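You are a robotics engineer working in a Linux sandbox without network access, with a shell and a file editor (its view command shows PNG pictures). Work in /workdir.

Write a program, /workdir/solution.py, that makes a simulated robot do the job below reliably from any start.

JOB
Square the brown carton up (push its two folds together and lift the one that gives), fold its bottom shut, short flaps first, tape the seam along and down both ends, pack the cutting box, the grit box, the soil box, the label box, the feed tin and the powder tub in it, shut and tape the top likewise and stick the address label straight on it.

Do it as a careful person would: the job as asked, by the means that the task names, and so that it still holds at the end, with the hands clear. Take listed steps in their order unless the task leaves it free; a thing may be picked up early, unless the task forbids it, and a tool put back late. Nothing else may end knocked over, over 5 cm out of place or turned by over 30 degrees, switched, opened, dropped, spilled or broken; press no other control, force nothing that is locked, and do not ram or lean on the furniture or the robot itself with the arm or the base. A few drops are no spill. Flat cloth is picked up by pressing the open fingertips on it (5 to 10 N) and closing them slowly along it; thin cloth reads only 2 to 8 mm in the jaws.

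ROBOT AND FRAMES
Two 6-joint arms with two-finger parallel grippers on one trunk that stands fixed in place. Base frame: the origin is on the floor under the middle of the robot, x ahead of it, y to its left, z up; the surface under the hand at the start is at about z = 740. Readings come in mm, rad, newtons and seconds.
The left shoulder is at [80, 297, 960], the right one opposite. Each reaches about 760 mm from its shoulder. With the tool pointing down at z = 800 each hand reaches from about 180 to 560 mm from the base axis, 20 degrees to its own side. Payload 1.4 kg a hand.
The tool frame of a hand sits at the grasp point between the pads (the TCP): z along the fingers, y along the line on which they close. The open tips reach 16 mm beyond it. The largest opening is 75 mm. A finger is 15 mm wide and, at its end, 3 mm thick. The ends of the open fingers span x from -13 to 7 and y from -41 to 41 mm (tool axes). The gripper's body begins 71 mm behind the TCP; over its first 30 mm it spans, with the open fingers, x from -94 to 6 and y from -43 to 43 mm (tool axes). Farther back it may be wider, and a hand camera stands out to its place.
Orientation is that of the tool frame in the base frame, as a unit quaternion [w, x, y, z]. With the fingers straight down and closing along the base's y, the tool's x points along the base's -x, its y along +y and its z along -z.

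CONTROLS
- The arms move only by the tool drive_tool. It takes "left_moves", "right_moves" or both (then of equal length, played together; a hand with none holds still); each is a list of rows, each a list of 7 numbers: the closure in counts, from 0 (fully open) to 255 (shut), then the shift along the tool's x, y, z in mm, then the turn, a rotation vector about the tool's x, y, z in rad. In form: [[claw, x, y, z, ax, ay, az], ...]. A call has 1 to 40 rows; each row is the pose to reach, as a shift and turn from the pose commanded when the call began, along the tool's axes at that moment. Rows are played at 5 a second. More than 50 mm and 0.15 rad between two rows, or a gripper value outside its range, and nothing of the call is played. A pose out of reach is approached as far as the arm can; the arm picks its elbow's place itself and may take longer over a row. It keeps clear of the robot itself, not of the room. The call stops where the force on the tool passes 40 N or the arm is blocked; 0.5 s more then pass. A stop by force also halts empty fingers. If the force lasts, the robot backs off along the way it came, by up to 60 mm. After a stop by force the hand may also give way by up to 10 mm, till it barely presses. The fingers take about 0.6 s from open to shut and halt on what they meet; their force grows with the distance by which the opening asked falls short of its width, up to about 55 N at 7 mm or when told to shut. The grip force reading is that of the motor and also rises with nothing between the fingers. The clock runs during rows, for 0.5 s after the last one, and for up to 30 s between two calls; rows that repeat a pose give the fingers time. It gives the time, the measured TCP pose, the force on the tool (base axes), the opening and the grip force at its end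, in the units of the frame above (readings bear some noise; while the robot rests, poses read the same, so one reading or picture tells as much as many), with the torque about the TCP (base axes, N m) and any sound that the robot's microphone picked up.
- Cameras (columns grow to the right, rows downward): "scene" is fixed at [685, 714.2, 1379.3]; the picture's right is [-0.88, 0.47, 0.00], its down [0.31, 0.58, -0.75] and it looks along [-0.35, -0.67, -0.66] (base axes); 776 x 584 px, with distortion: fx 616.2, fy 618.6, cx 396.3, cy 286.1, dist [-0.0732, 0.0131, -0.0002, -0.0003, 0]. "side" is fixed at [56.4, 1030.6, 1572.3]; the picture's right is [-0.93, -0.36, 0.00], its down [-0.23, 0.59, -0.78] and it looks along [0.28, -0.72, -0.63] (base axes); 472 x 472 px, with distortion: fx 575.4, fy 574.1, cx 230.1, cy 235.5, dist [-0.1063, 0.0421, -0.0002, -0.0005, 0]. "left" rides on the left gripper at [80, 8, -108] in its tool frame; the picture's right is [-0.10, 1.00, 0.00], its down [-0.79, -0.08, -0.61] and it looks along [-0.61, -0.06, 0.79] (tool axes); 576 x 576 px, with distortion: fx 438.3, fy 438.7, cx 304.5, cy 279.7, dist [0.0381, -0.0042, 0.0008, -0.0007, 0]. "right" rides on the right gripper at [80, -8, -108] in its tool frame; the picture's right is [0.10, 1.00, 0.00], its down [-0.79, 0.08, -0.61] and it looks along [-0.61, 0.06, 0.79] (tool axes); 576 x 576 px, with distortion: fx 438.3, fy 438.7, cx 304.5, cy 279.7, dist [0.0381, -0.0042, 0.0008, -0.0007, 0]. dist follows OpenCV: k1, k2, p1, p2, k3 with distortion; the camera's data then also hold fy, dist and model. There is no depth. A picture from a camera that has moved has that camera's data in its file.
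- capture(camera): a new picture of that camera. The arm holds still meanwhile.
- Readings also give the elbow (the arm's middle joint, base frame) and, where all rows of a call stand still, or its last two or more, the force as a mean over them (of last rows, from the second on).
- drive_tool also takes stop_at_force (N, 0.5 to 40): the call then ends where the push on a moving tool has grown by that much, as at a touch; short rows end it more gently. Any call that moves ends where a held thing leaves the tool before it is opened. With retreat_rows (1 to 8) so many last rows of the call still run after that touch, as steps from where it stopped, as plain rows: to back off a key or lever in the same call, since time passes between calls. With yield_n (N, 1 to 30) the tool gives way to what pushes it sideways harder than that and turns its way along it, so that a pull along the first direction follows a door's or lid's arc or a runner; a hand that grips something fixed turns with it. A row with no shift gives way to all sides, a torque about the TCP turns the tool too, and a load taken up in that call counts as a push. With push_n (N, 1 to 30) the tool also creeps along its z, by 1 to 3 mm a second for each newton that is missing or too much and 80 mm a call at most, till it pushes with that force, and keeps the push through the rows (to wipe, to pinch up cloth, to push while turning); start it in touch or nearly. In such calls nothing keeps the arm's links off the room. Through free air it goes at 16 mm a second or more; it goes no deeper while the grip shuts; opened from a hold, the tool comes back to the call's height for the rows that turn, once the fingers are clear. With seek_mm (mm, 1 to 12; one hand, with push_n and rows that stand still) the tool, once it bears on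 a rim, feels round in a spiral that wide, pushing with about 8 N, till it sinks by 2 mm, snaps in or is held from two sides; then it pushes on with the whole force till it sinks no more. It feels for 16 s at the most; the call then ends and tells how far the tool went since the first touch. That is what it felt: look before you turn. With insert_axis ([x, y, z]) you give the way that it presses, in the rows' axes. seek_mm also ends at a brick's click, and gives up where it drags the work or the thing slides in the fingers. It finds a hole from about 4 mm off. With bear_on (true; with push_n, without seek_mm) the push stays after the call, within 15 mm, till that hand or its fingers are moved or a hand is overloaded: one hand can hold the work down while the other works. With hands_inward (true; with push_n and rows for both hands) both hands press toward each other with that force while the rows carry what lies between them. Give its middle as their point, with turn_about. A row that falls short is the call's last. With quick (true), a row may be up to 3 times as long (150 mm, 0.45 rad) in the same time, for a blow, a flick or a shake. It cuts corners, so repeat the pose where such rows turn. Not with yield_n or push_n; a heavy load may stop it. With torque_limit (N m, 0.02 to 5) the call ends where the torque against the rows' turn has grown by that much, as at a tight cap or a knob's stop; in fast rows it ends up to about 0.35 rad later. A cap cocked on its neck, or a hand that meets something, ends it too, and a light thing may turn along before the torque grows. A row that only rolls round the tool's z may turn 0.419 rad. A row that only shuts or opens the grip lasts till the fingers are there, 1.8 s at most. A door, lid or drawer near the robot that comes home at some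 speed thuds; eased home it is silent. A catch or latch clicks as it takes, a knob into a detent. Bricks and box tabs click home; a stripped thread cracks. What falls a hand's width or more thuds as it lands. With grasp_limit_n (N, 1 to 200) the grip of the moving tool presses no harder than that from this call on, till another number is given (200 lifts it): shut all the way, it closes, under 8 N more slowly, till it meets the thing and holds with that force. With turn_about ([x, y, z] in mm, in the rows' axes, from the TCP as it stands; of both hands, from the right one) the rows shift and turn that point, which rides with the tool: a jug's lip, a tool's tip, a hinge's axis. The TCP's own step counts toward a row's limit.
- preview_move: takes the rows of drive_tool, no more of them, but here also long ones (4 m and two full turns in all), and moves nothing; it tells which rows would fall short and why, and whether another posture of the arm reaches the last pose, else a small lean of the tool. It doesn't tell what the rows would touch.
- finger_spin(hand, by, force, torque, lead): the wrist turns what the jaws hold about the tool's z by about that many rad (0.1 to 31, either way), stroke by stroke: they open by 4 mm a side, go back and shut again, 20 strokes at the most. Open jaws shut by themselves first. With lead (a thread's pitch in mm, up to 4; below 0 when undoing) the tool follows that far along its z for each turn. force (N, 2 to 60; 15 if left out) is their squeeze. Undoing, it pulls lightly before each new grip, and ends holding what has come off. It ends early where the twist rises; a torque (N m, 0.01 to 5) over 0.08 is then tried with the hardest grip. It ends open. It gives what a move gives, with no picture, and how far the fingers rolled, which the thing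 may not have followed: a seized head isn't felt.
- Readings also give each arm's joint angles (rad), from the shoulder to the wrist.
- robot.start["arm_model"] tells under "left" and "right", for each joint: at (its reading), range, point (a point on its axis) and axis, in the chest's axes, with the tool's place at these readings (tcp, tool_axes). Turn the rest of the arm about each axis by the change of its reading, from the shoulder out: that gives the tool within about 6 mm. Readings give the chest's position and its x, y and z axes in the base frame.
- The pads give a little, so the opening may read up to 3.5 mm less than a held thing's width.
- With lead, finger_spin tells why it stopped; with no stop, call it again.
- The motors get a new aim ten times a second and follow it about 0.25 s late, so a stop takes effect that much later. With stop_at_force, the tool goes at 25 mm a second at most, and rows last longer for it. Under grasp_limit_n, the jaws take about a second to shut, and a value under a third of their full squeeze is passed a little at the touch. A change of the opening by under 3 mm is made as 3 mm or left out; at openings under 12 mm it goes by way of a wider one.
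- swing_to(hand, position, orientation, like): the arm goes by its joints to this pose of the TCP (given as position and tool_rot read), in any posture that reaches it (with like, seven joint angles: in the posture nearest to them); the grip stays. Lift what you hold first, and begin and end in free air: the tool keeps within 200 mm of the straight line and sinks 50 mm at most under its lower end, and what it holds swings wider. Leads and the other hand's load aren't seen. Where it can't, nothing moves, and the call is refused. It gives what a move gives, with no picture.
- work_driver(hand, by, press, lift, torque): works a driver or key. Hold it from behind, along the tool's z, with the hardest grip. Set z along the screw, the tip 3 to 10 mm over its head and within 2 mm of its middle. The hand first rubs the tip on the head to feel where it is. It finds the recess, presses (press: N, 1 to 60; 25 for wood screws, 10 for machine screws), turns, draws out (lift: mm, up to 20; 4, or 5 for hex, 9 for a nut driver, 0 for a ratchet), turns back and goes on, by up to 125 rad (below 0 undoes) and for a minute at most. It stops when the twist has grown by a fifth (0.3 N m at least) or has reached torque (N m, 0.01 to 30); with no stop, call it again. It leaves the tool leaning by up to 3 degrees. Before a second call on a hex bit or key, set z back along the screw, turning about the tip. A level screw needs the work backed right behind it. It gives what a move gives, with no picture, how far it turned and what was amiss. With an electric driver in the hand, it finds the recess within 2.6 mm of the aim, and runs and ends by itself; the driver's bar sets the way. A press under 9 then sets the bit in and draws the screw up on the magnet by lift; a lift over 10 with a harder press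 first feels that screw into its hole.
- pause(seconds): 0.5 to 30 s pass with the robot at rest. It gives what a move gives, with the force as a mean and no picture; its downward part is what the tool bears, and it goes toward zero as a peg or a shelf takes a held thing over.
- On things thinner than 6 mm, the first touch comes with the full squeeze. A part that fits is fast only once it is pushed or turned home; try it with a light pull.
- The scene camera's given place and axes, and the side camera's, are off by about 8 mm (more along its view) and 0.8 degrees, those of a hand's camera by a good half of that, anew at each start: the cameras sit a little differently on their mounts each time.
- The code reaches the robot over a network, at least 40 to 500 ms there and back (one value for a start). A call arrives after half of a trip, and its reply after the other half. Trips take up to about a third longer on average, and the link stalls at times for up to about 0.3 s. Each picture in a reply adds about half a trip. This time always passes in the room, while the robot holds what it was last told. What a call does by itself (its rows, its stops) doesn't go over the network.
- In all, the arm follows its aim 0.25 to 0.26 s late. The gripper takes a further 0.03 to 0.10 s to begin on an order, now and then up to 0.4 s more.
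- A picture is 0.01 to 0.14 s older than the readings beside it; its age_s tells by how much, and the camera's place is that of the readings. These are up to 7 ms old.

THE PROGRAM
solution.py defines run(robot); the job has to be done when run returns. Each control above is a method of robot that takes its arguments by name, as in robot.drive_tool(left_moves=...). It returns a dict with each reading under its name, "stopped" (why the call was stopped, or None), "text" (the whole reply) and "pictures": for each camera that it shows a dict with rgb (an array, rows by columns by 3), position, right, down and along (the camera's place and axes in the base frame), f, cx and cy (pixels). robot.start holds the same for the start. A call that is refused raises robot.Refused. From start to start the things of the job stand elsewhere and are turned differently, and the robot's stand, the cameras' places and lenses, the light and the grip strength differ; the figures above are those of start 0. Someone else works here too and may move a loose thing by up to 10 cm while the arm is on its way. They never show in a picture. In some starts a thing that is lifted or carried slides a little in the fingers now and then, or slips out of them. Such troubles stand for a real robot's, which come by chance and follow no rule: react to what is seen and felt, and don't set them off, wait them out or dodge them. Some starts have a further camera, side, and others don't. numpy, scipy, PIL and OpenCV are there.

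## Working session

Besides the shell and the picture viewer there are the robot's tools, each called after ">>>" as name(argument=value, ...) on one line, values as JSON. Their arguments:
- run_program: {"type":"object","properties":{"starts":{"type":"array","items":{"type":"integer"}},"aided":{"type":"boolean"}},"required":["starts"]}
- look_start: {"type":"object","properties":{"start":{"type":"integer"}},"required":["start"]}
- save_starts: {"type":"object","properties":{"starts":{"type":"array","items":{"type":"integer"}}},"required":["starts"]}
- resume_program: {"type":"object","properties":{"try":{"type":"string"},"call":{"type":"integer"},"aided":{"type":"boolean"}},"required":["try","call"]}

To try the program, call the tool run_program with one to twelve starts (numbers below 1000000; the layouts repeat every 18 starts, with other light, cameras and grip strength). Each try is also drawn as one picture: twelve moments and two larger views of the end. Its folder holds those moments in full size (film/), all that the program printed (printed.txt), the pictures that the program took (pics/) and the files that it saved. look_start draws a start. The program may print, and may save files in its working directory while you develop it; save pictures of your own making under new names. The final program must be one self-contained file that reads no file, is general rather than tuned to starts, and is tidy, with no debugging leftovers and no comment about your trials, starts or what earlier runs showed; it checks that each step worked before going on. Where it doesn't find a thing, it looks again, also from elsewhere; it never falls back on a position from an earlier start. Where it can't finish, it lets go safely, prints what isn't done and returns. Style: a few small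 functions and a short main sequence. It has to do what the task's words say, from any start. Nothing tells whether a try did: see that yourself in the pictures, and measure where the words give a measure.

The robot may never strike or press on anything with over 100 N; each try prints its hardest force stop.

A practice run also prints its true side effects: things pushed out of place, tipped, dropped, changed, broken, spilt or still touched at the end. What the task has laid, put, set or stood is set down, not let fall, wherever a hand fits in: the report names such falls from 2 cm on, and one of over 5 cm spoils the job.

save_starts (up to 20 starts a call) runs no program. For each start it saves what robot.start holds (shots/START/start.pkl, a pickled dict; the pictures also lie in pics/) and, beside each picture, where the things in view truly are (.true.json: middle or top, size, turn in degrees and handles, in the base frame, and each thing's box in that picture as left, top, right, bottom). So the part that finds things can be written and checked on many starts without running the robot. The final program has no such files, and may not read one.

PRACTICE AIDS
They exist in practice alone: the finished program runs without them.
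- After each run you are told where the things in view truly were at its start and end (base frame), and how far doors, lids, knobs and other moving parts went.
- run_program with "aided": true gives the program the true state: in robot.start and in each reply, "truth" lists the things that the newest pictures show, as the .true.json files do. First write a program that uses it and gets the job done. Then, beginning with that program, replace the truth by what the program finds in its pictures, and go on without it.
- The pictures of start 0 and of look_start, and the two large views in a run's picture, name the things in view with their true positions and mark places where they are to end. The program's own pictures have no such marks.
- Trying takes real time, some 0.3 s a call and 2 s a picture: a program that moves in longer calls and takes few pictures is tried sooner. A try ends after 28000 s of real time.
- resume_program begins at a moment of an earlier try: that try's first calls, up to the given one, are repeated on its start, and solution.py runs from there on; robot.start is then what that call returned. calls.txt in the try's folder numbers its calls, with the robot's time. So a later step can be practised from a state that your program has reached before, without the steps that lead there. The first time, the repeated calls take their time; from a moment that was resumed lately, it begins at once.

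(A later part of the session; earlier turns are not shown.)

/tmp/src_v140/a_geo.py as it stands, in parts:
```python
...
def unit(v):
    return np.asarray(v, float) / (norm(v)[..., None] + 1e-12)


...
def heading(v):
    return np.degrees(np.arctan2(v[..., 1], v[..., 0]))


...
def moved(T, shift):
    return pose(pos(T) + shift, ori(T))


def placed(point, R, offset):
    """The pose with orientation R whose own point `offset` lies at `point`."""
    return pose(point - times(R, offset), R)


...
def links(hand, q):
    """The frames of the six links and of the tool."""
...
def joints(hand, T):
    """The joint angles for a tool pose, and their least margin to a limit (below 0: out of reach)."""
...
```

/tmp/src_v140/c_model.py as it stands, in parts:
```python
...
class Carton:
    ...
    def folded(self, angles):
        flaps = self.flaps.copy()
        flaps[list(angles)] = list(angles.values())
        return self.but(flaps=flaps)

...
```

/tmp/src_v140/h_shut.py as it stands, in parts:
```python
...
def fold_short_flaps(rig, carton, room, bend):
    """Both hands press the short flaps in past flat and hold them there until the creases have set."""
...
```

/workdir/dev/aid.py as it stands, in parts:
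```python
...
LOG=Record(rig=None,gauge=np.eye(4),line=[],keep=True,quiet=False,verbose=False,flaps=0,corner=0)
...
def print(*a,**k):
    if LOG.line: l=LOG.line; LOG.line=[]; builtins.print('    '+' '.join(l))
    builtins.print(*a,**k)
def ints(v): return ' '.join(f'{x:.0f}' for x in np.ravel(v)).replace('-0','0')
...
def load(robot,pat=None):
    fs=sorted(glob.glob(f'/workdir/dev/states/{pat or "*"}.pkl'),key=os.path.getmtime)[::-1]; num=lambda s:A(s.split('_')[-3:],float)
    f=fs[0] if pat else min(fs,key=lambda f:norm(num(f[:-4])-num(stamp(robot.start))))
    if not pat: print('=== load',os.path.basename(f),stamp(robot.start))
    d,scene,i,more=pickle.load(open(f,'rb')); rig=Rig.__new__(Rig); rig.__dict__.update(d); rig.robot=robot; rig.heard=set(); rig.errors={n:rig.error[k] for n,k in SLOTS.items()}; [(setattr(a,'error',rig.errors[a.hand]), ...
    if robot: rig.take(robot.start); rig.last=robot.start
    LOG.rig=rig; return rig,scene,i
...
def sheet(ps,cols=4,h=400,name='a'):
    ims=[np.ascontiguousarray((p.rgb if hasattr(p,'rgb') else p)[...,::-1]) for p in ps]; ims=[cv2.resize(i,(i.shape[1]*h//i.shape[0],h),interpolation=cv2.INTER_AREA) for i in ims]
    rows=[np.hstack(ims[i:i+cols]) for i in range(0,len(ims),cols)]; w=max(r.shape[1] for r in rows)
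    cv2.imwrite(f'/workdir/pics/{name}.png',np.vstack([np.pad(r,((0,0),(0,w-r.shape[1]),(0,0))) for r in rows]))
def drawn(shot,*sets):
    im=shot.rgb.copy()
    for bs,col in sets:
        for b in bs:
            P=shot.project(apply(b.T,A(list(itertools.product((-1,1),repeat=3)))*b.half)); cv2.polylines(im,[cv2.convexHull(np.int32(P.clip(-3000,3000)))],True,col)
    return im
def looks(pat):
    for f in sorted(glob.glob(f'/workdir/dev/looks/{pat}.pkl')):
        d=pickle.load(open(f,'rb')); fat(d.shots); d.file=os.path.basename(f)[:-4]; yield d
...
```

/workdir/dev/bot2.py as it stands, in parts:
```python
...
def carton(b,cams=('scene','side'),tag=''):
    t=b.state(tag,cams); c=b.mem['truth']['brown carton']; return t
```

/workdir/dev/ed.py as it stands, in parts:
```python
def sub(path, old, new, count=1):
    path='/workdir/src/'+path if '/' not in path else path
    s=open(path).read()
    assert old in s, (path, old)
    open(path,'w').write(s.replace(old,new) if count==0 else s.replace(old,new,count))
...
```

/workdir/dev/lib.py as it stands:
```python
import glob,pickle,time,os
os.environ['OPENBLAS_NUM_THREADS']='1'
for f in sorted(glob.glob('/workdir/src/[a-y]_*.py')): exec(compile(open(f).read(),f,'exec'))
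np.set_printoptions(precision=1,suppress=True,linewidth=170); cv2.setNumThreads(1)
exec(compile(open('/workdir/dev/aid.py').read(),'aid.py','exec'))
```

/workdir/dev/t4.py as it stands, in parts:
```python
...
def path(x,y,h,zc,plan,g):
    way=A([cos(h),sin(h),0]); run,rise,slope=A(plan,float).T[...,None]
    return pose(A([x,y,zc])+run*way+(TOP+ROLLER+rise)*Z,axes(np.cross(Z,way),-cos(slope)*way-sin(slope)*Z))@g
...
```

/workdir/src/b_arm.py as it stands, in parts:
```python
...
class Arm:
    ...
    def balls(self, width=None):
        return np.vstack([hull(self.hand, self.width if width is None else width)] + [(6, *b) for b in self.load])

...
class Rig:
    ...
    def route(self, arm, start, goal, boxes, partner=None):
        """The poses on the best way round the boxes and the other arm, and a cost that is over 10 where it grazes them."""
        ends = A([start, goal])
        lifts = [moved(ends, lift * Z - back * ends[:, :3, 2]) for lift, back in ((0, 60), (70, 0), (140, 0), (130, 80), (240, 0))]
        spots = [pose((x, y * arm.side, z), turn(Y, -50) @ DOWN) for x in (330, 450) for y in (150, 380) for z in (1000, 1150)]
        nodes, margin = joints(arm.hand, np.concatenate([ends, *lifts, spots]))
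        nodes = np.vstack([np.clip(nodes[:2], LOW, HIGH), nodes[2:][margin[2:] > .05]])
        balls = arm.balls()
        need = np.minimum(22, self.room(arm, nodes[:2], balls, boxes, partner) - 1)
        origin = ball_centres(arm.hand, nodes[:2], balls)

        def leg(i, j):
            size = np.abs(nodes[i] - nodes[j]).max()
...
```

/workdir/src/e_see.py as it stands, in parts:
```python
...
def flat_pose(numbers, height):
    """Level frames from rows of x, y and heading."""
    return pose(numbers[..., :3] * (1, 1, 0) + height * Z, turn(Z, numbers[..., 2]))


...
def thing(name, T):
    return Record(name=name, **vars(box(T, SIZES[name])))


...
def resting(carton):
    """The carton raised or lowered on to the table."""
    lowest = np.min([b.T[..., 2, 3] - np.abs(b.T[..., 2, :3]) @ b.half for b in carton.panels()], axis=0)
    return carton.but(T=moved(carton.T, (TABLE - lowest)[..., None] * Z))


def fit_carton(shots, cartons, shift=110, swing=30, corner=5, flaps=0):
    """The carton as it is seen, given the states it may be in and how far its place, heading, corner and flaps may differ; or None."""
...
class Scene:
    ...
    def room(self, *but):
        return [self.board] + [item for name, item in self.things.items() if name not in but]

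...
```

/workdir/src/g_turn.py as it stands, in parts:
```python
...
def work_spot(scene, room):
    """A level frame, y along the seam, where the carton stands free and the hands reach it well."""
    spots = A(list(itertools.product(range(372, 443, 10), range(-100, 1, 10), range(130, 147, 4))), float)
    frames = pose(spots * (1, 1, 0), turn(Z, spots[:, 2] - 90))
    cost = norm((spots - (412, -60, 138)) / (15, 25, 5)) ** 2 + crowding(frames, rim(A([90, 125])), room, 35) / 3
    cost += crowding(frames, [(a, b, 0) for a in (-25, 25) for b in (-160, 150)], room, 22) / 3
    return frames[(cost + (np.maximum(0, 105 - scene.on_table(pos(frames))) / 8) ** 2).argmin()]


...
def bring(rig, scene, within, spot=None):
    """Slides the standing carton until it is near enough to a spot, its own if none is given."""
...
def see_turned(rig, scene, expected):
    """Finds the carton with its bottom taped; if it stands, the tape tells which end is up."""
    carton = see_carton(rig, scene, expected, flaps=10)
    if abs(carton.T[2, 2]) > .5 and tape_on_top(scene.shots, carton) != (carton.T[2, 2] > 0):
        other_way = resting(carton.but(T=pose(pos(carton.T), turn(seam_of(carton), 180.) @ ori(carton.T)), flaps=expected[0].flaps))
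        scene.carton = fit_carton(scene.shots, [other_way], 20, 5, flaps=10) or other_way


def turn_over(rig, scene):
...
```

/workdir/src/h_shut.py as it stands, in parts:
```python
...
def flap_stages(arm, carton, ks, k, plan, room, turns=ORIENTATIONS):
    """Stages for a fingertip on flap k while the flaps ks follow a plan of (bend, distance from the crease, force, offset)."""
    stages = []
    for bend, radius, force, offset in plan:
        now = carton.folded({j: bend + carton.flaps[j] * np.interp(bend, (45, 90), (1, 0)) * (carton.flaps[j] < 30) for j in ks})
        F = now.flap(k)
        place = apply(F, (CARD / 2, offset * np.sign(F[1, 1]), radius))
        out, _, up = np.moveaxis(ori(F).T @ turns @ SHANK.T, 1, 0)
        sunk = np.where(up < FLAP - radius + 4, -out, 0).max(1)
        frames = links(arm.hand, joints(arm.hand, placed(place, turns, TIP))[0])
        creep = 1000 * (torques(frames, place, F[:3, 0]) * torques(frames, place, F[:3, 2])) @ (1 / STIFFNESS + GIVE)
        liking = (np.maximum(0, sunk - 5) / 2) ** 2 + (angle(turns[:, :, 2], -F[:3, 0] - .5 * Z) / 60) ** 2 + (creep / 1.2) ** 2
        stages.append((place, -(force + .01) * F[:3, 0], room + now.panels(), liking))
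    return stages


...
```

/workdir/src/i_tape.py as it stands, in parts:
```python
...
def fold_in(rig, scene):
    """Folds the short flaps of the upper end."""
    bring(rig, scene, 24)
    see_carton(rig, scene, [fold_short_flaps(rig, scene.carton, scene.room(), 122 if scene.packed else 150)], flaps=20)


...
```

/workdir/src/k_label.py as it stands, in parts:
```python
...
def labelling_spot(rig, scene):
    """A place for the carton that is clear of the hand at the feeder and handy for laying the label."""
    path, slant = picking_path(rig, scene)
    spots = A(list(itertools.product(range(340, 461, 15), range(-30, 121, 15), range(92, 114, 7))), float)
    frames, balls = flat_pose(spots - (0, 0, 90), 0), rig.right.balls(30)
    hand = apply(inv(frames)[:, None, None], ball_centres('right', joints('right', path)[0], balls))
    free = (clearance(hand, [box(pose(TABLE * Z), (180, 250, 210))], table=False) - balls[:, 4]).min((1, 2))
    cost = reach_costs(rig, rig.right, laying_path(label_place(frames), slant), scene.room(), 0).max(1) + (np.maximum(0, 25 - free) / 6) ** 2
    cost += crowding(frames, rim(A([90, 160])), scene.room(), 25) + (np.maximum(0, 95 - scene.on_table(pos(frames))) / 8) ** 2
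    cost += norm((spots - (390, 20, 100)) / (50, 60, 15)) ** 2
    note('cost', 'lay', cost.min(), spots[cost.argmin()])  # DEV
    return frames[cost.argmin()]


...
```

>>> run_program(starts=[11,13,14,15,16,17], aided=true)

```text
start 11: the program ran to its end; ended at 1534 s after 793 calls; force stops 0; side effects: none; picture: runs/142_start11/film.png
truly, at the start (base frame, mm): brown carton middle [325.0, -35.0, 742.0], turned -90.0 degrees; cutting box middle [247.0, 220.0, 760.0], turned -163.0 degrees; brown carton inside top [280.0, -35.0, 828.0], turned -90.0 degrees; grit box middle [240.0, 356.0, 759.0], turned 156.0 degrees; soil box middle [411.0, 264.0, 760.0], turned -144.0 degrees; label box middle [292.0, 116.0, 752.0], turned 3.0 degrees; feed tin middle [518.0, 287.0, 759.0], turned -46.0 degrees; powder tub middle [197.0, 140.0, 760.0], turned 131.0 degrees; address label middle [550.0, -260.0, 815.0], turned -90.0 degrees; brown carton left bottom flap middle [235.0, 0.0, 749.0], turned to 0.0 degrees (shut 90.0, open 0.0); brown carton front bottom flap middle [231.0, -35.0, 742.0], turned to 0.0 degrees (shut 90.0, open 0.0); brown carton left wall middle [325.0, 0.0, 749.0], turned to 2.0 degrees (shut 90.0, open 0.0); brown carton back bottom flap middle [231.0, -205.0, 752.0], turned to 0.0 degrees (shut 90.0, open 0.0); brown carton back wall middle [325.0, -205.0, 752.0], turned to 178.0 degrees (shut 90.0, open 0.0); brown carton left top flap middle [415.0, 0.0, 749.0], turned to 0.0 degrees (shut 90.0, open 0.0); brown carton front top flap middle [419.0, -35.0, 742.0], turned to 0.0 degrees (shut 90.0, open 0.0)
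truly, at the end (base frame, mm): brown carton middle [491.0, 28.0, 792.0], turned -81.0 degrees; address label middle [445.0, 17.0, 845.0], turned 9.0 degrees; green tape gun middle [357.0, -459.0, 769.0], turned 11.0 degrees; brown carton left top flap middle [392.0, 93.0, 839.0], turned to 90.0 degrees (shut 90.0, open 0.0); brown carton left wall middle [385.0, 136.0, 792.0], turned to 90.8 degrees (shut 90.0, open 0.0); brown carton right top flap middle [418.0, -62.0, 839.0], turned to 90.0 degrees (shut 90.0, open 0.0); brown carton right wall middle [424.0, -105.0, 792.0], turned to 90.8 degrees (shut 90.0, open 0.0); brown carton back top flap middle [361.0, 10.0, 843.0], turned to 90.0 degrees (shut 90.0, open 0.0); brown carton front top flap middle [448.0, 21.0, 843.0], turned to 90.2 degrees (shut 90.0, open 0.0); brown carton back wall middle [319.0, 3.0, 792.0], turned to 89.2 degrees (shut 90.0, open 0.0); label feeder middle [576.0, -260.0, 777.0], turned -90.0 degrees
truly, parts that move: brown carton left bottom flap turns from 90 (shut) to 0 (open) degrees: 0 at the start, 0 to 153.2 on the way, 89.7 at the end; brown carton front bottom flap turns from 90 (shut) to 0 (open) degrees: 0 at the start, -4.2 to 90.3 on the way, 90 at the end; brown carton left wall turns from 90 (shut) to 0 (open) degrees: 2 at the start, 2 to 100.5 on the way, 90.8 at the end; brown carton back bottom flap turns from 90 (shut) to 0 (open) degrees: 0 at the start, -2.9 to 90.3 on the way, 90 at the end; brown carton back wall turns from 90 (shut) to 0 (open) degrees: 178 at the start, 45 to 178 on the way, 89.2 at the end; brown carton left top flap turns from 90 (shut) to 0 (open) degrees: 0 at the start, -1.5 to 124.1 on the way, 90 at the end; brown carton front top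 flap turns from 90 (shut) to 0 (open) degrees: 0 at the start, 0 to 90.3 on the way, 90.2 at the end; brown carton right bottom flap turns from 90 (shut) to 0 (open) degrees: -0 at the start, -0 to 152.1 on the way, 89.7 at the end

start 13: the program ran to its end; ended at 1994 s after 934 calls; force stops 0; side effects: none; picture: runs/142_start13/film.png
truly, at the start (base frame, mm): brown carton middle [525.0, -135.0, 742.0], turned -90.0 degrees; cutting box middle [449.0, 236.0, 760.0], turned 109.0 degrees; brown carton inside top [480.0, -135.0, 828.0], turned -90.0 degrees; grit box middle [453.0, 90.0, 759.0], turned 177.0 degrees; soil box middle [636.0, 256.0, 760.0], turned 85.0 degrees; label box middle [370.0, 52.0, 752.0], turned -86.0 degrees; feed tin middle [598.0, 145.0, 759.0], turned -66.0 degrees; powder tub middle [729.0, 236.0, 760.0], turned 57.0 degrees; address label middle [750.0, -360.0, 815.0], turned -90.0 degrees; brown carton left bottom flap middle [435.0, -100.0, 749.0], turned to 0.0 degrees (shut 90.0, open 0.0); brown carton front bottom flap middle [431.0, -135.0, 742.0], turned to 0.0 degrees (shut 90.0, open 0.0); brown carton back bottom flap middle [431.0, -305.0, 752.0], turned to 0.0 degrees (shut 90.0, open 0.0); brown carton left wall middle [525.0, -100.0, 749.0], turned to 2.0 degrees (shut 90.0, open 0.0); brown carton right bottom flap middle [435.0, -340.0, 745.0], turned to -0.0 degrees (shut 90.0, open 0.0); brown carton back wall middle [525.0, -305.0, 752.0], turned to 178.0 degrees (shut 90.0, open 0.0); brown carton right wall middle [525.0, -340.0, 745.0], turned to 2.0 degrees (shut 90.0, open 0.0)
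truly, at the end (base frame, mm): brown carton middle [513.0, 87.0, 792.0], turned -41.0 degrees; cutting box middle [396.0, 2.0, 767.0], turned 143.0 degrees; brown carton inside top [456.0, 22.0, 748.0], turned -41.0 degrees; grit box middle [469.0, 74.0, 765.0], turned -42.0 degrees; soil box middle [661.0, 232.0, 785.0], turned 6.0 degrees; label box middle [444.0, 28.0, 758.0], turned -44.0 degrees; powder tub middle [536.0, -38.0, 767.0], turned 56.0 degrees; address label middle [750.0, -360.0, 815.0], turned -90.0 degrees; brown carton front top flap middle [513.0, 87.0, 886.0], turned to 0.7 degrees (shut 90.0, open 0.0); brown carton left top flap middle [366.0, 101.0, 882.0], turned to -1.4 degrees (shut 90.0, open 0.0); brown carton left wall middle [367.0, 100.0, 792.0], turned to 87.8 degrees (shut 90.0, open 0.0); brown carton left bottom flap middle [400.0, 73.0, 746.0], turned to 89.8 degrees (shut 90.0, open 0.0); brown carton right top flap middle [550.0, -61.0, 882.0], turned to 0.0 degrees (shut 90.0, open 0.0); brown carton back top flap middle [403.0, -47.0, 886.0], turned to 0.1 degrees (shut 90.0, open 0.0); brown carton right wall middle [550.0, -61.0, 792.0], turned to 87.8 degrees (shut 90.0, open 0.0); brown carton right bottom flap middle [516.0, -33.0, 746.0], turned to 89.8 degrees (shut 90.0, open 0.0)
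truly, parts that move: brown carton left bottom flap turns from 90 (shut) to 0 (open) degrees: 0 at the start, 0 to 157.7 on the way, 89.8 at the end; brown carton front bottom flap turns from 90 (shut) to 0 (open) degrees: 0 at the start, -3.8 to 90.4 on the way, 90.1 at the end; brown carton back bottom flap turns from 90 (shut) to 0 (open) degrees: 0 at the start, -3.4 to 90.4 on the way, 90 at the end; brown carton left wall turns from 90 (shut) to 0 (open) degrees: 2 at the start, 2 to 99.4 on the way, 87.8 at the end; brown carton right bottom flap turns from 90 (shut) to 0 (open) degrees: -0 at the start, -0 to 153.3 on the way, 89.8 at the end; brown carton back wall turns from 90 (shut) to 0 (open) degrees: 178 at the start, 45 to 178 on the way, 92.2 at the end; brown carton right wall turns from 90 (shut) to 0 (open) degrees: 2 at the start, 2 to 135 on the way, 87.8 at the end; brown carton right top flap turns from 90 (shut) to 0 (open) degrees: -0 at the start, -0 to -0 on the way, 0 at the end

start 14: the program ran to its end; ended at 1136 s after 630 calls; force stops 0; side effects: none; picture: runs/142_start14/film.png
truly, at the start (base frame, mm): brown carton middle [450.0, -80.0, 742.0], turned -115.0 degrees; cutting box middle [500.0, 267.0, 760.0], turned 136.0 degrees; brown carton inside top [409.0, -61.0, 828.0], turned -115.0 degrees; grit box middle [385.0, 111.0, 759.0], turned 7.0 degrees; soil box middle [600.0, 132.0, 760.0], turned -26.0 degrees; label box middle [392.0, 239.0, 752.0], turned -100.0 degrees; feed tin middle [655.0, 296.0, 759.0], turned -164.0 degrees; powder tub middle [497.0, 120.0, 760.0], turned 174.0 degrees; address label middle [646.0, -308.0, 815.0], turned -84.0 degrees; brown carton front bottom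 flap middle [364.0, -41.0, 742.0], turned to 0.0 degrees (shut 90.0, open 0.0); brown carton left bottom flap middle [382.0, -11.0, 749.0], turned to 0.0 degrees (shut 90.0, open 0.0); brown carton back bottom flap middle [293.0, -195.0, 752.0], turned to 0.0 degrees (shut 90.0, open 0.0); brown carton right bottom flap middle [282.0, -229.0, 745.0], turned to -0.0 degrees (shut 90.0, open 0.0); brown carton left wall middle [464.0, -48.0, 749.0], turned to 2.0 degrees (shut 90.0, open 0.0); brown carton back wall middle [379.0, -234.0, 752.0], turned to 178.0 degrees (shut 90.0, open 0.0); brown carton right wall middle [364.0, -266.0, 745.0], turned to 2.0 degrees (shut 90.0, open 0.0)
truly, at the end (base frame, mm): brown carton middle [478.0, 24.0, 792.0], turned -80.0 degrees; address label middle [434.0, 18.0, 845.0], turned 10.0 degrees; brown carton left top flap middle [377.0, 88.0, 839.0], turned to 90.0 degrees (shut 90.0, open 0.0); brown carton left wall middle [370.0, 131.0, 792.0], turned to 91.9 degrees (shut 90.0, open 0.0); brown carton right top flap middle [408.0, -66.0, 839.0], turned to 90.0 degrees (shut 90.0, open 0.0); brown carton right wall middle [414.0, -109.0, 792.0], turned to 91.9 degrees (shut 90.0, open 0.0); brown carton back top flap middle [349.0, 6.0, 843.0], turned to 90.0 degrees (shut 90.0, open 0.0); brown carton front top flap middle [436.0, 16.0, 843.0], turned to 90.2 degrees (shut 90.0, open 0.0); brown carton back wall middle [306.0, -2.0, 792.0], turned to 88.1 degrees (shut 90.0, open 0.0)
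truly, parts that move: brown carton front bottom flap turns from 90 (shut) to 0 (open) degrees: 0 at the start, -6.7 to 90.4 on the way, 90 at the end; brown carton left bottom flap turns from 90 (shut) to 0 (open) degrees: 0 at the start, 0 to 156.9 on the way, 89.8 at the end; brown carton back bottom flap turns from 90 (shut) to 0 (open) degrees: 0 at the start, -4.5 to 90.4 on the way, 90 at the end; brown carton right bottom flap turns from 90 (shut) to 0 (open) degrees: -0 at the start, -0 to 150.7 on the way, 89.7 at the end; brown carton left wall turns from 90 (shut) to 0 (open) degrees: 2 at the start, 2 to 135 on the way, 91.9 at the end; brown carton back wall turns from 90 (shut) to 0 (open) degrees: 178 at the start, 45 to 178 on the way, 88.1 at the end; brown carton right wall turns from 90 (shut) to 0 (open) degrees: 2 at the start, 2 to 135 on the way, 91.9 at the end; brown carton back top flap turns from 90 (shut) to 0 (open) degrees: 0 at the start, 0 to 90.3 on the way, 90 at the end

start 15: the program ran to its end; ended at 1165 s after 658 calls; force stops 0; side effects: none; picture: runs/142_start15/film.png
truly, at the start (base frame, mm): brown carton middle [325.0, -85.0, 742.0], turned -90.0 degrees; cutting box middle [220.0, 153.0, 760.0], turned -153.0 degrees; brown carton inside top [280.0, -85.0, 828.0], turned -90.0 degrees; grit box middle [236.0, 296.0, 759.0], turned -2.0 degrees; soil box middle [360.0, 317.0, 760.0], turned 106.0 degrees; label box middle [360.0, 82.0, 752.0], turned 8.0 degrees; feed tin middle [453.0, 202.0, 759.0], turned 36.0 degrees; powder tub middle [509.0, -31.0, 760.0], turned 129.0 degrees; address label middle [550.0, -310.0, 815.0], turned -90.0 degrees; brown carton left wall middle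 [325.0, -50.0, 749.0], turned to 2.0 degrees (shut 90.0, open 0.0); brown carton left bottom flap middle [235.0, -50.0, 749.0], turned to 0.0 degrees (shut 90.0, open 0.0); brown carton left top flap middle [415.0, -50.0, 749.0], turned to 0.0 degrees (shut 90.0, open 0.0); brown carton front bottom flap middle [231.0, -85.0, 742.0], turned to 0.0 degrees (shut 90.0, open 0.0); brown carton front top flap middle [419.0, -85.0, 742.0], turned to 0.0 degrees (shut 90.0, open 0.0); brown carton back wall middle [325.0, -255.0, 752.0], turned to 178.0 degrees (shut 90.0, open 0.0); brown carton back bottom flap middle [231.0, -255.0, 752.0], turned to 0.0 degrees (shut 90.0, open 0.0)
truly, at the end (base frame, mm): brown carton middle [482.0, 36.0, 792.0], turned -83.0 degrees; address label middle [434.0, 31.0, 845.0], turned 7.0 degrees; brown carton left top flap middle [384.0, 105.0, 839.0], turned to 89.7 degrees (shut 90.0, open 0.0); brown carton left wall middle [380.0, 148.0, 792.0], turned to 91.3 degrees (shut 90.0, open 0.0); green tape gun middle [358.0, -509.0, 769.0], turned 11.0 degrees; brown carton right top flap middle [406.0, -51.0, 839.0], turned to 89.7 degrees (shut 90.0, open 0.0); brown carton right wall middle [411.0, -94.0, 792.0], turned to 91.3 degrees (shut 90.0, open 0.0); brown carton back top flap middle [352.0, 23.0, 843.0], turned to 89.9 degrees (shut 90.0, open 0.0); brown carton back wall middle [309.0, 18.0, 792.0], turned to 88.7 degrees (shut 90.0, open 0.0); brown carton front top flap middle [439.0, 30.0, 843.0], turned to 90.0 degrees (shut 90.0, open 0.0); label feeder middle [576.0, -310.0, 777.0], turned -90.0 degrees
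truly, parts that move: brown carton left wall turns from 90 (shut) to 0 (open) degrees: 2 at the start, 2 to 99.3 on the way, 91.3 at the end; brown carton left bottom flap turns from 90 (shut) to 0 (open) degrees: 0 at the start, 0 to 152.2 on the way, 89.7 at the end; brown carton left top flap turns from 90 (shut) to 0 (open) degrees: 0 at the start, -17.1 to 125.3 on the way, 89.7 at the end; brown carton front bottom flap turns from 90 (shut) to 0 (open) degrees: 0 at the start, -4.7 to 90.3 on the way, 90 at the end; brown carton front top flap turns from 90 (shut) to 0 (open) degrees: 0 at the start, -0.2 to 90.3 on the way, 90 at the end; brown carton back wall turns from 90 (shut) to 0 (open) degrees: 178 at the start, 45 to 178 on the way, 88.7 at the end; brown carton back bottom flap turns from 90 (shut) to 0 (open) degrees: 0 at the start, -2.7 to 90.3 on the way, 90 at the end; brown carton back top flap turns from 90 (shut) to 0 (open) degrees: 0 at the start, -0.2 to 90.3 on the way, 89.9 at the end

start 16: the program ran to its end; ended at 1181 s after 667 calls; force stops 0; side effects: none; picture: runs/142_start16/film.png
truly, at the start (base frame, mm): brown carton middle [407.0, -55.0, 742.0], turned -95.0 degrees; cutting box middle [327.0, 344.0, 760.0], turned 97.0 degrees; brown carton inside top [362.0, -52.0, 828.0], turned -95.0 degrees; grit box middle [462.0, 359.0, 759.0], turned -156.0 degrees; soil box middle [606.0, 184.0, 760.0], turned -119.0 degrees; label box middle [333.0, 255.0, 752.0], turned -6.0 degrees; feed tin middle [567.0, 306.0, 759.0], turned 162.0 degrees; powder tub middle [623.0, -40.0, 760.0], turned -163.0 degrees; address label middle [650.0, -260.0, 815.0], turned -90.0 degrees; brown carton right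 bottom flap middle [299.0, -252.0, 745.0], turned to -0.0 degrees (shut 90.0, open 0.0); green tape gun middle [459.0, -461.0, 769.0], turned 10.0 degrees; brown carton right wall middle [389.0, -260.0, 745.0], turned to 2.0 degrees (shut 90.0, open 0.0); brown carton back bottom flap middle [299.0, -217.0, 752.0], turned to 0.0 degrees (shut 90.0, open 0.0); brown carton back wall middle [392.0, -225.0, 752.0], turned to 178.0 degrees (shut 90.0, open 0.0); brown carton right top flap middle [479.0, -267.0, 745.0], turned to -0.0 degrees (shut 90.0, open 0.0); brown carton left bottom flap middle [320.0, -13.0, 749.0], turned to 0.0 degrees (shut 90.0, open 0.0)
truly, at the end (base frame, mm): brown carton middle [485.0, 27.0, 792.0], turned -86.0 degrees; address label middle [438.0, 27.0, 845.0], turned 5.0 degrees; brown carton left top flap middle [390.0, 101.0, 839.0], turned to 89.9 degrees (shut 90.0, open 0.0); brown carton left wall middle [388.0, 145.0, 792.0], turned to 91.9 degrees (shut 90.0, open 0.0); green tape gun middle [457.0, -461.0, 769.0], turned 10.0 degrees; brown carton back top flap middle [354.0, 23.0, 843.0], turned to 90.0 degrees (shut 90.0, open 0.0); brown carton right top flap middle [405.0, -55.0, 839.0], turned to 89.9 degrees (shut 90.0, open 0.0); brown carton right wall middle [407.0, -98.0, 792.0], turned to 91.9 degrees (shut 90.0, open 0.0); brown carton back wall middle [311.0, 19.0, 792.0], turned to 88.1 degrees (shut 90.0, open 0.0); brown carton front top flap middle [442.0, 23.0, 843.0], turned to 90.2 degrees (shut 90.0, open 0.0)
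truly, parts that move: brown carton right bottom flap turns from 90 (shut) to 0 (open) degrees: -0 at the start, -0 to 158 on the way, 89.7 at the end; brown carton right wall turns from 90 (shut) to 0 (open) degrees: 2 at the start, 2 to 92.3 on the way, 91.9 at the end; brown carton back bottom flap turns from 90 (shut) to 0 (open) degrees: 0 at the start, -1.7 to 90.4 on the way, 90 at the end; brown carton back wall turns from 90 (shut) to 0 (open) degrees: 178 at the start, 45 to 178 on the way, 88.1 at the end; brown carton right top flap turns from 90 (shut) to 0 (open) degrees: -0 at the start, -1.1 to 117.6 on the way, 89.9 at the end; brown carton left bottom flap turns from 90 (shut) to 0 (open) degrees: 0 at the start, 0 to 152.3 on the way, 89.7 at the end; brown carton back top flap turns from 90 (shut) to 0 (open) degrees: 0 at the start, 0 to 90.3 on the way, 90 at the end; brown carton front bottom flap turns from 90 (shut) to 0 (open) degrees: 0 at the start, -2.3 to 90.4 on the way, 90 at the end

start 17: the program ran to its end; ended at 520 s after 260 calls; force stops 18, the hardest at 40 N; side effects: none; picture: runs/142_start17/film.png
truly, at the start (base frame, mm): brown carton middle [415.0, 95.0, 742.0], turned -90.0 degrees; cutting box middle [236.0, 433.0, 760.0], turned -103.0 degrees; brown carton inside top [370.0, 96.0, 828.0], turned -90.0 degrees; grit box middle [309.0, 307.0, 759.0], turned -97.0 degrees; soil box middle [366.0, 438.0, 760.0], turned 56.0 degrees; label box middle [417.0, 323.0, 752.0], turned 128.0 degrees; feed tin middle [512.0, 347.0, 759.0], turned -120.0 degrees; powder tub middle [513.0, 461.0, 760.0], turned 161.0 degrees; address label middle [667.0, -128.0, 815.0], turned -83.0 degrees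; brown carton front bottom flap middle [321.0, 96.0, 742.0], turned to 0.0 degrees (shut 90.0, open 0.0); brown carton back bottom flap middle [320.0, -74.0, 752.0], turned to 0.0 degrees (shut 90.0, open 0.0); brown carton left bottom flap middle [325.0, 131.0, 749.0], turned to 0.0 degrees (shut 90.0, open 0.0); brown carton back wall middle [414.0, -74.0, 752.0], turned to 178.0 degrees (shut 90.0, open 0.0); brown carton left wall middle [415.0, 131.0, 749.0], turned to 2.0 degrees (shut 90.0, open 0.0); brown carton front top flap middle [509.0, 95.0, 742.0], turned to 0.0 degrees (shut 90.0, open 0.0); brown carton back top flap middle [508.0, -75.0, 752.0], turned to 0.0 degrees (shut 90.0, open 0.0)
truly, at the end (base frame, mm): brown carton middle [355.0, -128.0, 876.0], turned -42.0 degrees; cutting box middle [236.0, 433.0, 760.0], turned -103.0 degrees; brown carton inside top [413.0, -63.0, 921.0], turned -42.0 degrees; grit box middle [309.0, 307.0, 759.0], turned -97.0 degrees; soil box middle [366.0, 438.0, 760.0], turned 56.0 degrees; label box middle [417.0, 323.0, 752.0], turned 128.0 degrees; feed tin middle [512.0, 347.0, 759.0], turned -120.0 degrees; powder tub middle [513.0, 461.0, 760.0], turned 161.0 degrees; address label middle [667.0, -128.0, 815.0], turned -83.0 degrees; brown carton left bottom flap middle [331.0, 9.0, 965.0], turned to 12.1 degrees (shut 90.0, open 0.0); brown carton left wall middle [325.0, 16.0, 876.0], turned to 87.2 degrees (shut 90.0, open 0.0); brown carton right wall middle [507.0, -147.0, 876.0], turned to 87.2 degrees (shut 90.0, open 0.0); brown carton right bottom flap middle [506.0, -146.0, 966.0], turned to 1.1 degrees (shut 90.0, open 0.0); brown carton right top flap middle [506.0, -147.0, 787.0], turned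 to -0.0 degrees (shut 90.0, open 0.0); brown carton front bottom flap middle [356.0, -127.0, 970.0], turned to 1.3 degrees (shut 90.0, open 0.0); brown carton back bottom flap middle [476.0, -4.0, 970.0], turned to 1.1 degrees (shut 90.0, open 0.0)
truly, parts that move: brown carton front bottom flap turns from 90 (shut) to 0 (open) degrees: 0 at the start, 0 to 1.4 on the way, 1.3 at the end; brown carton back bottom flap turns from 90 (shut) to 0 (open) degrees: 0 at the start, 0 to 2.3 on the way, 1.1 at the end; brown carton left bottom flap turns from 90 (shut) to 0 (open) degrees: 0 at the start, 0 to 25.5 on the way, 12.1 at the end; brown carton back wall turns from 90 (shut) to 0 (open) degrees: 178 at the start, 45 to 178 on the way, 92.8 at the end; brown carton left wall turns from 90 (shut) to 0 (open) degrees: 2 at the start, 2 to 135 on the way, 87.2 at the end; brown carton front top flap turns from 90 (shut) to 0 (open) degrees: 0 at the start, 0 to 0.3 on the way, 0.3 at the end; brown carton back top flap turns from 90 (shut) to 0 (open) degrees: 0 at the start, 0 to 0.1 on the way, 0.1 at the end; brown carton right bottom flap turns from 90 (shut) to 0 (open) degrees: -0 at the start, -0 to 6.2 on the way, 1.1 at the end
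```

```bash
cd /workdir; python3 dev/show.py | cut -c1-1100
```

```text
=== 11-2441 ['scene', 'side'] 3 near 166 |0@56 |1@90 |2@127 pinch:68 [astray left 10 -14 16 4] |3@153 |4@174 router:19 [T] |5@246 |6@284  [feel 26 26 23 24 25 26 24 20 23] cuttl>:15 cuttl:10 <436 l-body> gritl>:16 gritl:11 <512 l-body> powdl>:20 [powder 569 e4 11 0 q28/1] |7@597 <598 l-body> |8@636 <645 r-arm> router:15 [T] |9@715 |10@748 [label 5 3 1 9 q52] [label -1 1 0 q67]
DONE  end @793 sim 1534
=== 13-6671 ['scene', 'side'] 4 near 343 |0@56 <93 stopped in row 3 (left hand): the held thing left the tool>
Trouble: something slipped out of the left hand |1@141 <150 r-arm> |2@187 |3@211 |4@233  c249 at 467 -58 h142 k92 f[92 79 94 90 0 0 0 0] | guess -31 -3 1 r3 | seen 1 1 1 r1 k1 f[-2 11 -4 0] q57/3 <275 snap, rip, rip, rip> [wall 1 12 snap rip] [strip broke ] [strip broke ] <344 stopped in row 3 (left hand): the arm was blocked (hand on something outside)>
Trouble: the tape gun is held up router:113 <347 the left forearm leant on something, up to 6 N>  [tape 99 99 99 99 99 99 99 00] [tape 99 99 99 99 99 99 99 00] [tape 99 99 99 99 99 99 99 00] [tape 99 99 99 99 99 99 99 00] <393 stopped in row 22 (left hand): the arm was blocked (hand on something outside)> <415 stopped in row 10 (left hand): the arm was blocked (hand on something outside)> [wall 54]
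Trouble: the carton is not where it was seen routel:97 c436 at 425 -39 h152 k88 f[92 90 94 90 0 0 0 0] | guess 53 -31 0 r5 | seen 2 0 0 r1 k1 f[-1 -6 0 -7] q78/4 [tape 99 99 99 99 99 99 99 00] [tape 99 99 99 99 99 99 99 00] [tape 99 99 99 99 99 99 99 00] [tape 99 99 99 99 99 99 99 00] <467 stopped in row 22 (left hand): the arm was blocked> c475 at 492 -48 h159 k88 f[91 90 94 90 0 0 0 0] | guess -65 10 0 r7 | seen 1 0 0 r1 k1 f[-1 0 -4 0] q68/3 <489 stopped in row 10 (left hand): the arm was blocked (hand on something outside)> [wall 56]
Trouble: the carton is not where it was seen router:13 routel:34 c510 at 433 -26 h164 k88 f[91 90 94 90 0 0 0 0] | guess 60 -23 0 r6 | seen 1 1 0 r0 k1 f[-8 -7 -13 -8] q73/4 [tape 99 99 99 99 99 99 87 00] [tape 99 99 99 99 99 99 98 00] [tape 99 99 99 99 99 99 98 00] [tape 99 99 99 99 99 99 98 00] roll:23(-75 0 78) [T] |5@598 tip:40 |6@634  cuttl:11 gritl>:17 [grit bo 723 e8 2 0 q24/1] gritl>:15 gritl:10 [grit bo 781 e-12 8 77 q18/1] powdl:16 soill:11 [grip soil box 61/54] soill:11 [grip soil box 60/54] <875 stopped in row 4 (left hand): the held thing left the tool>
Trouble: something slipped out of the left hand [soil bo 881 e0 -27 -2 q13/3] [soil bo 885 e19 -6 89 q9/6] [soil bo 889 e18 6 -89 q9/9]
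Trouble: the soil box is not seen [soil bo 900 e9 -34 -31 q15/1] [soil bo 904 e-1 -27 84 q14/3] [soil bo 908 e0 -27 84 q14/6] [soil bo 912 e18 -7 -4 q10/9]
Trouble: the soil box is not seen [soil bo 922 e14 -53 -78 q15/1] [soil bo 926 e0 -27 84 q13/3] [soil bo 930 e18 6 -3 q10/6] [soil bo 934 e18 -7 -5 q10/9]
Trouble: the soil box is not seen
FAILED 934 Failed('"pack" failed four times') end @934 sim 1992
=== 16-699 ['scene', 'side'] 2 near 266 |0@56 |1@91 [ahead 2 2] [ahead 34 -15] [ahead 62 -40] [ahead 2 3] [ahead 34 0] [ahead 62 2] [ahead 88 0] [ahead 100 0] |2@149 |3@171 |4@193 [T] |5@264  c280 at 379 -72 h115 k92 f[92 90 90 90 0 0 0 0] | guess 33 12 0 r23 | seen 2 0 0 r0 k0 q69/4 c297 at 418 -53 h139 k92 f[90 90 90 90 0 1 0 0] | guess -6 -7 5 r1 | seen 0 0 5 r0 k0 f[4 2 3 1] q76/4 |6@298 c315 at 382 -59 h139 k92 f[90 90 90 90 0 1 0 0] | guess 0 -1 5 r1 | seen 0 0 5 r0 k-0 f[4 2 3 1] q74/4 [powder 318 e-6 4 0 q32/1] c338 at 382 -59 h139 k92 f[90 90 90 90 0 1 0 0] | guess 0 0 5 r0 | seen 0 1 5 r1 k-1 f[4 3 3 0] q75/4 c355 at 400 -40 h138 k92 f[90 90 90 90 0 1 0 0] | guess 2 0 5 r0 | seen 0 0 5 r0 k-0 f[4 3 3 0] q77/4  c379 at 398 -38 h138 k92 f[90 90 90 90 0 1 -2 0] | guess 2 -2 5 r0 | seen 0 2 5 r0 k-0 f[3 2 2 1] q79/4 feedl:23 c402 at 398 -38 h138 k92 f[90 90 90 90 0 1 -2 0] | guess 0 2 5 r0 | seen -1 2 5 r0 k-0 f[3 3 3 2] q77/4  c424 at 401 -45 h138 k92 f[90 90 90 90 -1 1 -1 0] | guess -4 9 5 r0 | seen 0 3 5 r0 k-0 f[3 3 3 0] q75/4 [cutting 427 e-4 34 2 q27/1] c451 at 401 -45 h1
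DONE  end @667 sim 1181
c61 at 411 10 h90 k2 | guess 19 -125 0 r0 | seen 0 0 0 r0 k0 q89/26 
=== 17-677 ['scene', 'side'] 2 near 201 |0@62 |1@80  |2@125 |3@147 [astray right 34 1 -13 8] <152 stopped in row 4 (right hand): at 40 N> [astray right 41 2 -12 9] <156 stopped in row 3 (right hand): at 40 N> <158 stopped in row 4 (right hand): at 40 N> [astray right 37 2 -4 10] <162 stopped in row 3 (right hand): at 40 N> <164 stopped in row 3 (right hand): at 40 N> [astray right 48 2 -21 10]
Trouble: the right arm does not get where it should [astray right 41 1 -17 9] <183 stopped in row 2 (right hand): at 40 N> [astray right 45 2 -13 10] <188 stopped in row 4 (right hand): at 40 N> [astray right 31 3 -10 8] <193 stopped in row 4 (right hand): at 40 N> [astray right 26 -1 -7 7]
Trouble: the right arm does not get where it should [astray right 28 1 -11 7] <212 stopped in row 2 (right hand): at 40 N> [astray right 43 2 -29 8] <216 right hand joint 4 at its end (1 is at the shoulder)> <216 stopped in row 3 (right hand): at 40 N> [astray right 42 2 -14 9] [astray right 30 1 -42 4] <225 stopped in row 3 (right hand): at 40 N>
Trouble: the right arm does not get where it should <230 stopped in row 13 (right hand): the arm was blocked> [astray right 34 2 -14 8] [astray right 38 4 -18 8] <246 stopped in row 3 (right hand): at 40 N> [astray right 40 3 -19 8] <251 stopped in row 3 (right hand): at 40 N> <253 stopped in row 4 (right hand): at 40 N> [astray right 47 4 -24 9] <257 stopped in row 2 (right hand): at 40 N> <259 stopped in row 4 (right hand): at 40 N>
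Trouble: the right arm does not get where it should
FAILED 260 Failed('"fold in" failed four times') end @260 sim 520
=== 14-2150 ['scene', 'side'] 4 near 290 |0@56 |1@90  tip:15 [astray left 27 -2 -31 9] |2@146 |3@170 |4@192 [T] |5@264 |6@302 soill:10 [astray left -4 2 -16 3] cuttl:11 gritl:12 |7@444 |8@465 [T] |9@544 <545 l-body> |10@578 [label 3 0 1 11 q47] [label -2 -3 0 q45]
DONE  end @630 sim 1136
=== 15-5080 ['scene', 'side'] 2 near 154 |0@56 [tape gu 73 e6 4 1 q18/3] |1@105 routel:12 |2@140 pinch:63 |3@162 |4@183  [gun 7 0 0 -1 74] router:18 [T] |5@251 |6@287 [powder 290 e2 9 0 q35/1] cuttl>:15 cuttl:10 gritl>:11 router:45 router:677 |7@460 |8@496 <507 r-arm> <507 the right forearm leant on something, up to 5 N> router:14 [T] |9@577 |10@611 [label 2 1 1 9 q42] [label -1 3 0 q72]
DONE  end @658 sim 1165
```

```bash
cd /workdir; cp -r src /tmp/src_v142; cat > dev/t19.py <<'EOF'
import sys; sys.path.insert(0,'/workdir/dev')
from lib import *
import lib
class Stop(Exception): pass
def close_in(rig,paths,stages):
    a=rig.right; T=moved(paths[a][0],15*Z-18*unit(stages[a][1][1])); q=joints('right',T)[0]; a.width=0; b=a.balls(); r=rig.room(a,q,b,[],False); k=r.argmin()
    print(ints(pos(T)),'z',ints(100*T[:3,2]),'x',ints(100*T[:3,0]),'q',ints(np.degrees(q)),'wrist',ints(pos(links('right',q)[4])),'room',ints(r.min()),ints(b[k])); raise Stop
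lib.close_in=close_in
for pat in sys.argv[1:]:
    rig,scene,i=load(None,pat+'_3_*'); LOG.rig=None
    try: fold_short_flaps(rig,scene.carton,scene.room(),150)
    except Stop: pass
EOF
python3 dev/t19.py 17-677 12-2405 10-1868 14-2150 16-699 15-5080 11-2441; python3 - <<'EOF'
import cv2,glob,numpy as np
fs=sorted(glob.glob('/workdir/runs/142_start17/film/*.png'))
cv2.imwrite('/workdir/pics/a.png',np.hstack([cv2.resize(cv2.imread(f),None,fx=.75,fy=.75) for f in (fs[7],fs[-1])])); print(fs[7],fs[-1])
EOF
```

```text
534 -183 1013 z 11 65 -75 x -85 -33 -42 q 3 60 14 96 40 -23 wrist 539 -278 1148 room 54 1 0 0 130 42
535 -186 1003 z 3 81 -59 x -26 -56 -78 q 0 61 14 101 54 -72 wrist 538 -296 1133 room 55 1 0 0 130 42
529 -191 1004 z 3 81 -59 x -26 -56 -78 q 0 61 14 103 54 -73 wrist 535 -301 1136 room 55 1 0 0 130 42
526 -185 1001 z 22 84 -49 x -26 -43 -86 q -1 32 70 55 58 -56 wrist 501 -306 1120 room 54 1 0 0 130 42
530 -197 999 z 11 94 -33 x -20 -30 -93 q -5 44 56 75 71 -75 wrist 520 -340 1094 room 52 1 0 0 130 42
494 -183 1005 z 22 84 -49 x -53 -32 -78 q -1 27 77 53 58 -38 wrist 481 -310 1121 room 55 1 0 0 130 42
504 -174 1002 z 3 81 -59 x -26 -56 -78 q 2 42 50 83 54 -69 wrist 511 -284 1135 room 53 1 0 0 130 42
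/workdir/runs/142_start17/film/07_239s.png /workdir/runs/142_start17/film/11_520s.png
```

View /workdir/pics/a.png

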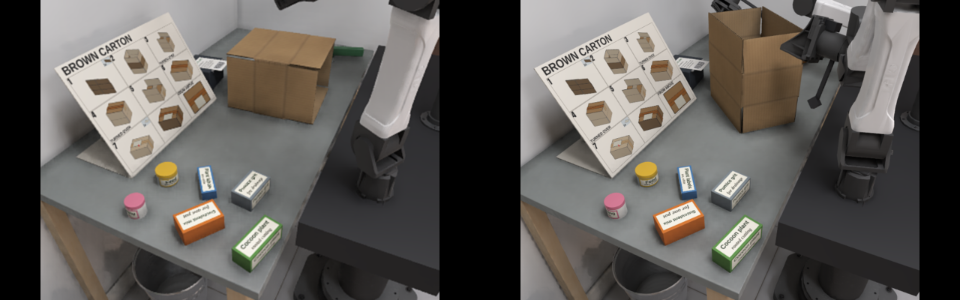

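```bash
cd /workdir; cat > /tmp/e.py <<'EOF'
import sys; sys.path.insert(0,'/workdir/dev')
from ed import *
sub('h_shut.py','''        stages.append((place, -(force''','''        if not force:
            liking += 30 * (joints(arm.hand, placed(place + 15 * Z + 18 * F[:3, 0], turns, TIP))[1] < .08)
        stages.append((place, -(force''')
sub('g_turn.py','''        scene.carton = fit_carton(scene.shots, [other_way], 20, 5, flaps=10) or other_way
''','''        carton = fit_carton(scene.shots, [other_way], 20, 5, flaps=10) or other_way
    scene.carton = resting(carton.folded(dict.fromkeys(range(4), 90)))
''')
sub('g_turn.py','105 - scene.on_table','95 - scene.on_table')
sub('j_pack.py','105 - scene.on_table','95 - scene.on_table')
sub('i_tape.py','bring(rig, scene, 24)','bring(rig, scene, 20)')
sub('b_arm.py','for y in (150, 380) for z in (1000, 1150)]','for y in (-60, 150, 380) for z in (1000, 1150)]')
EOF
python3 /tmp/e.py; python3 dev/t19.py 17-677 12-2405 10-1868; ls runs/142_start13/pics | grep png | awk -F_ '$1>=835 && $1<=885' | tr '\n' ' '; cat > dev/t20.py <<'EOF'
import sys; sys.path.insert(0,'/workdir/dev')
from lib import *
ims=[]
for d in looks('13-6671_08[3-8]*_thing'):
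    if d.name=='soil box':
        print(d.file,ints(d.found),ints(pos(d.true)),f'{heading(d.true[:3,0]):.0f} q{d.quality:.2f}',len(d.shots)); ims.append(drawn(d.shots[0],([thing(d.name,flat_pose(d.found,760))],(255,0,255))))
sheet(ims[:6],6,250)
EOF
python3 dev/t20.py
```

```text
534 -189 1006 z 11 94 -33 x -90 -4 -43 q -5 58 34 83 71 -21 wrist 555 -343 1079 room 53 1 0 0 130 42
534 -186 997 z 11 94 -33 x -20 -30 -93 q -4 43 57 70 71 -71 wrist 524 -329 1093 room 53 1 0 0 130 42
528 -191 999 z 11 94 -33 x -20 -30 -93 q -4 42 59 72 71 -73 wrist 518 -334 1094 room 53 1 0 0 130 42
848_left.png 850_right.png 851_scene.png 852_side.png 865_left.png 867_right.png 868_scene.png 869_side.png 872_left.png 13-6671_0849_thing 629 253 -95 627 256 760 85 q0.42 1
13-6671_0859_thing 625 259 -96 625 257 760 84 q0.28 3
13-6671_0868_thing 628 258 -95 625 257 760 84 q0.45 1
13-6671_0881_thing 651 205 -90 651 232 785 92 q0.13 3
13-6671_0885_thing 670 226 -179 651 232 785 92 q0.09 6
13-6671_0889_thing 670 238 3 651 232 785 92 q0.09 9
```

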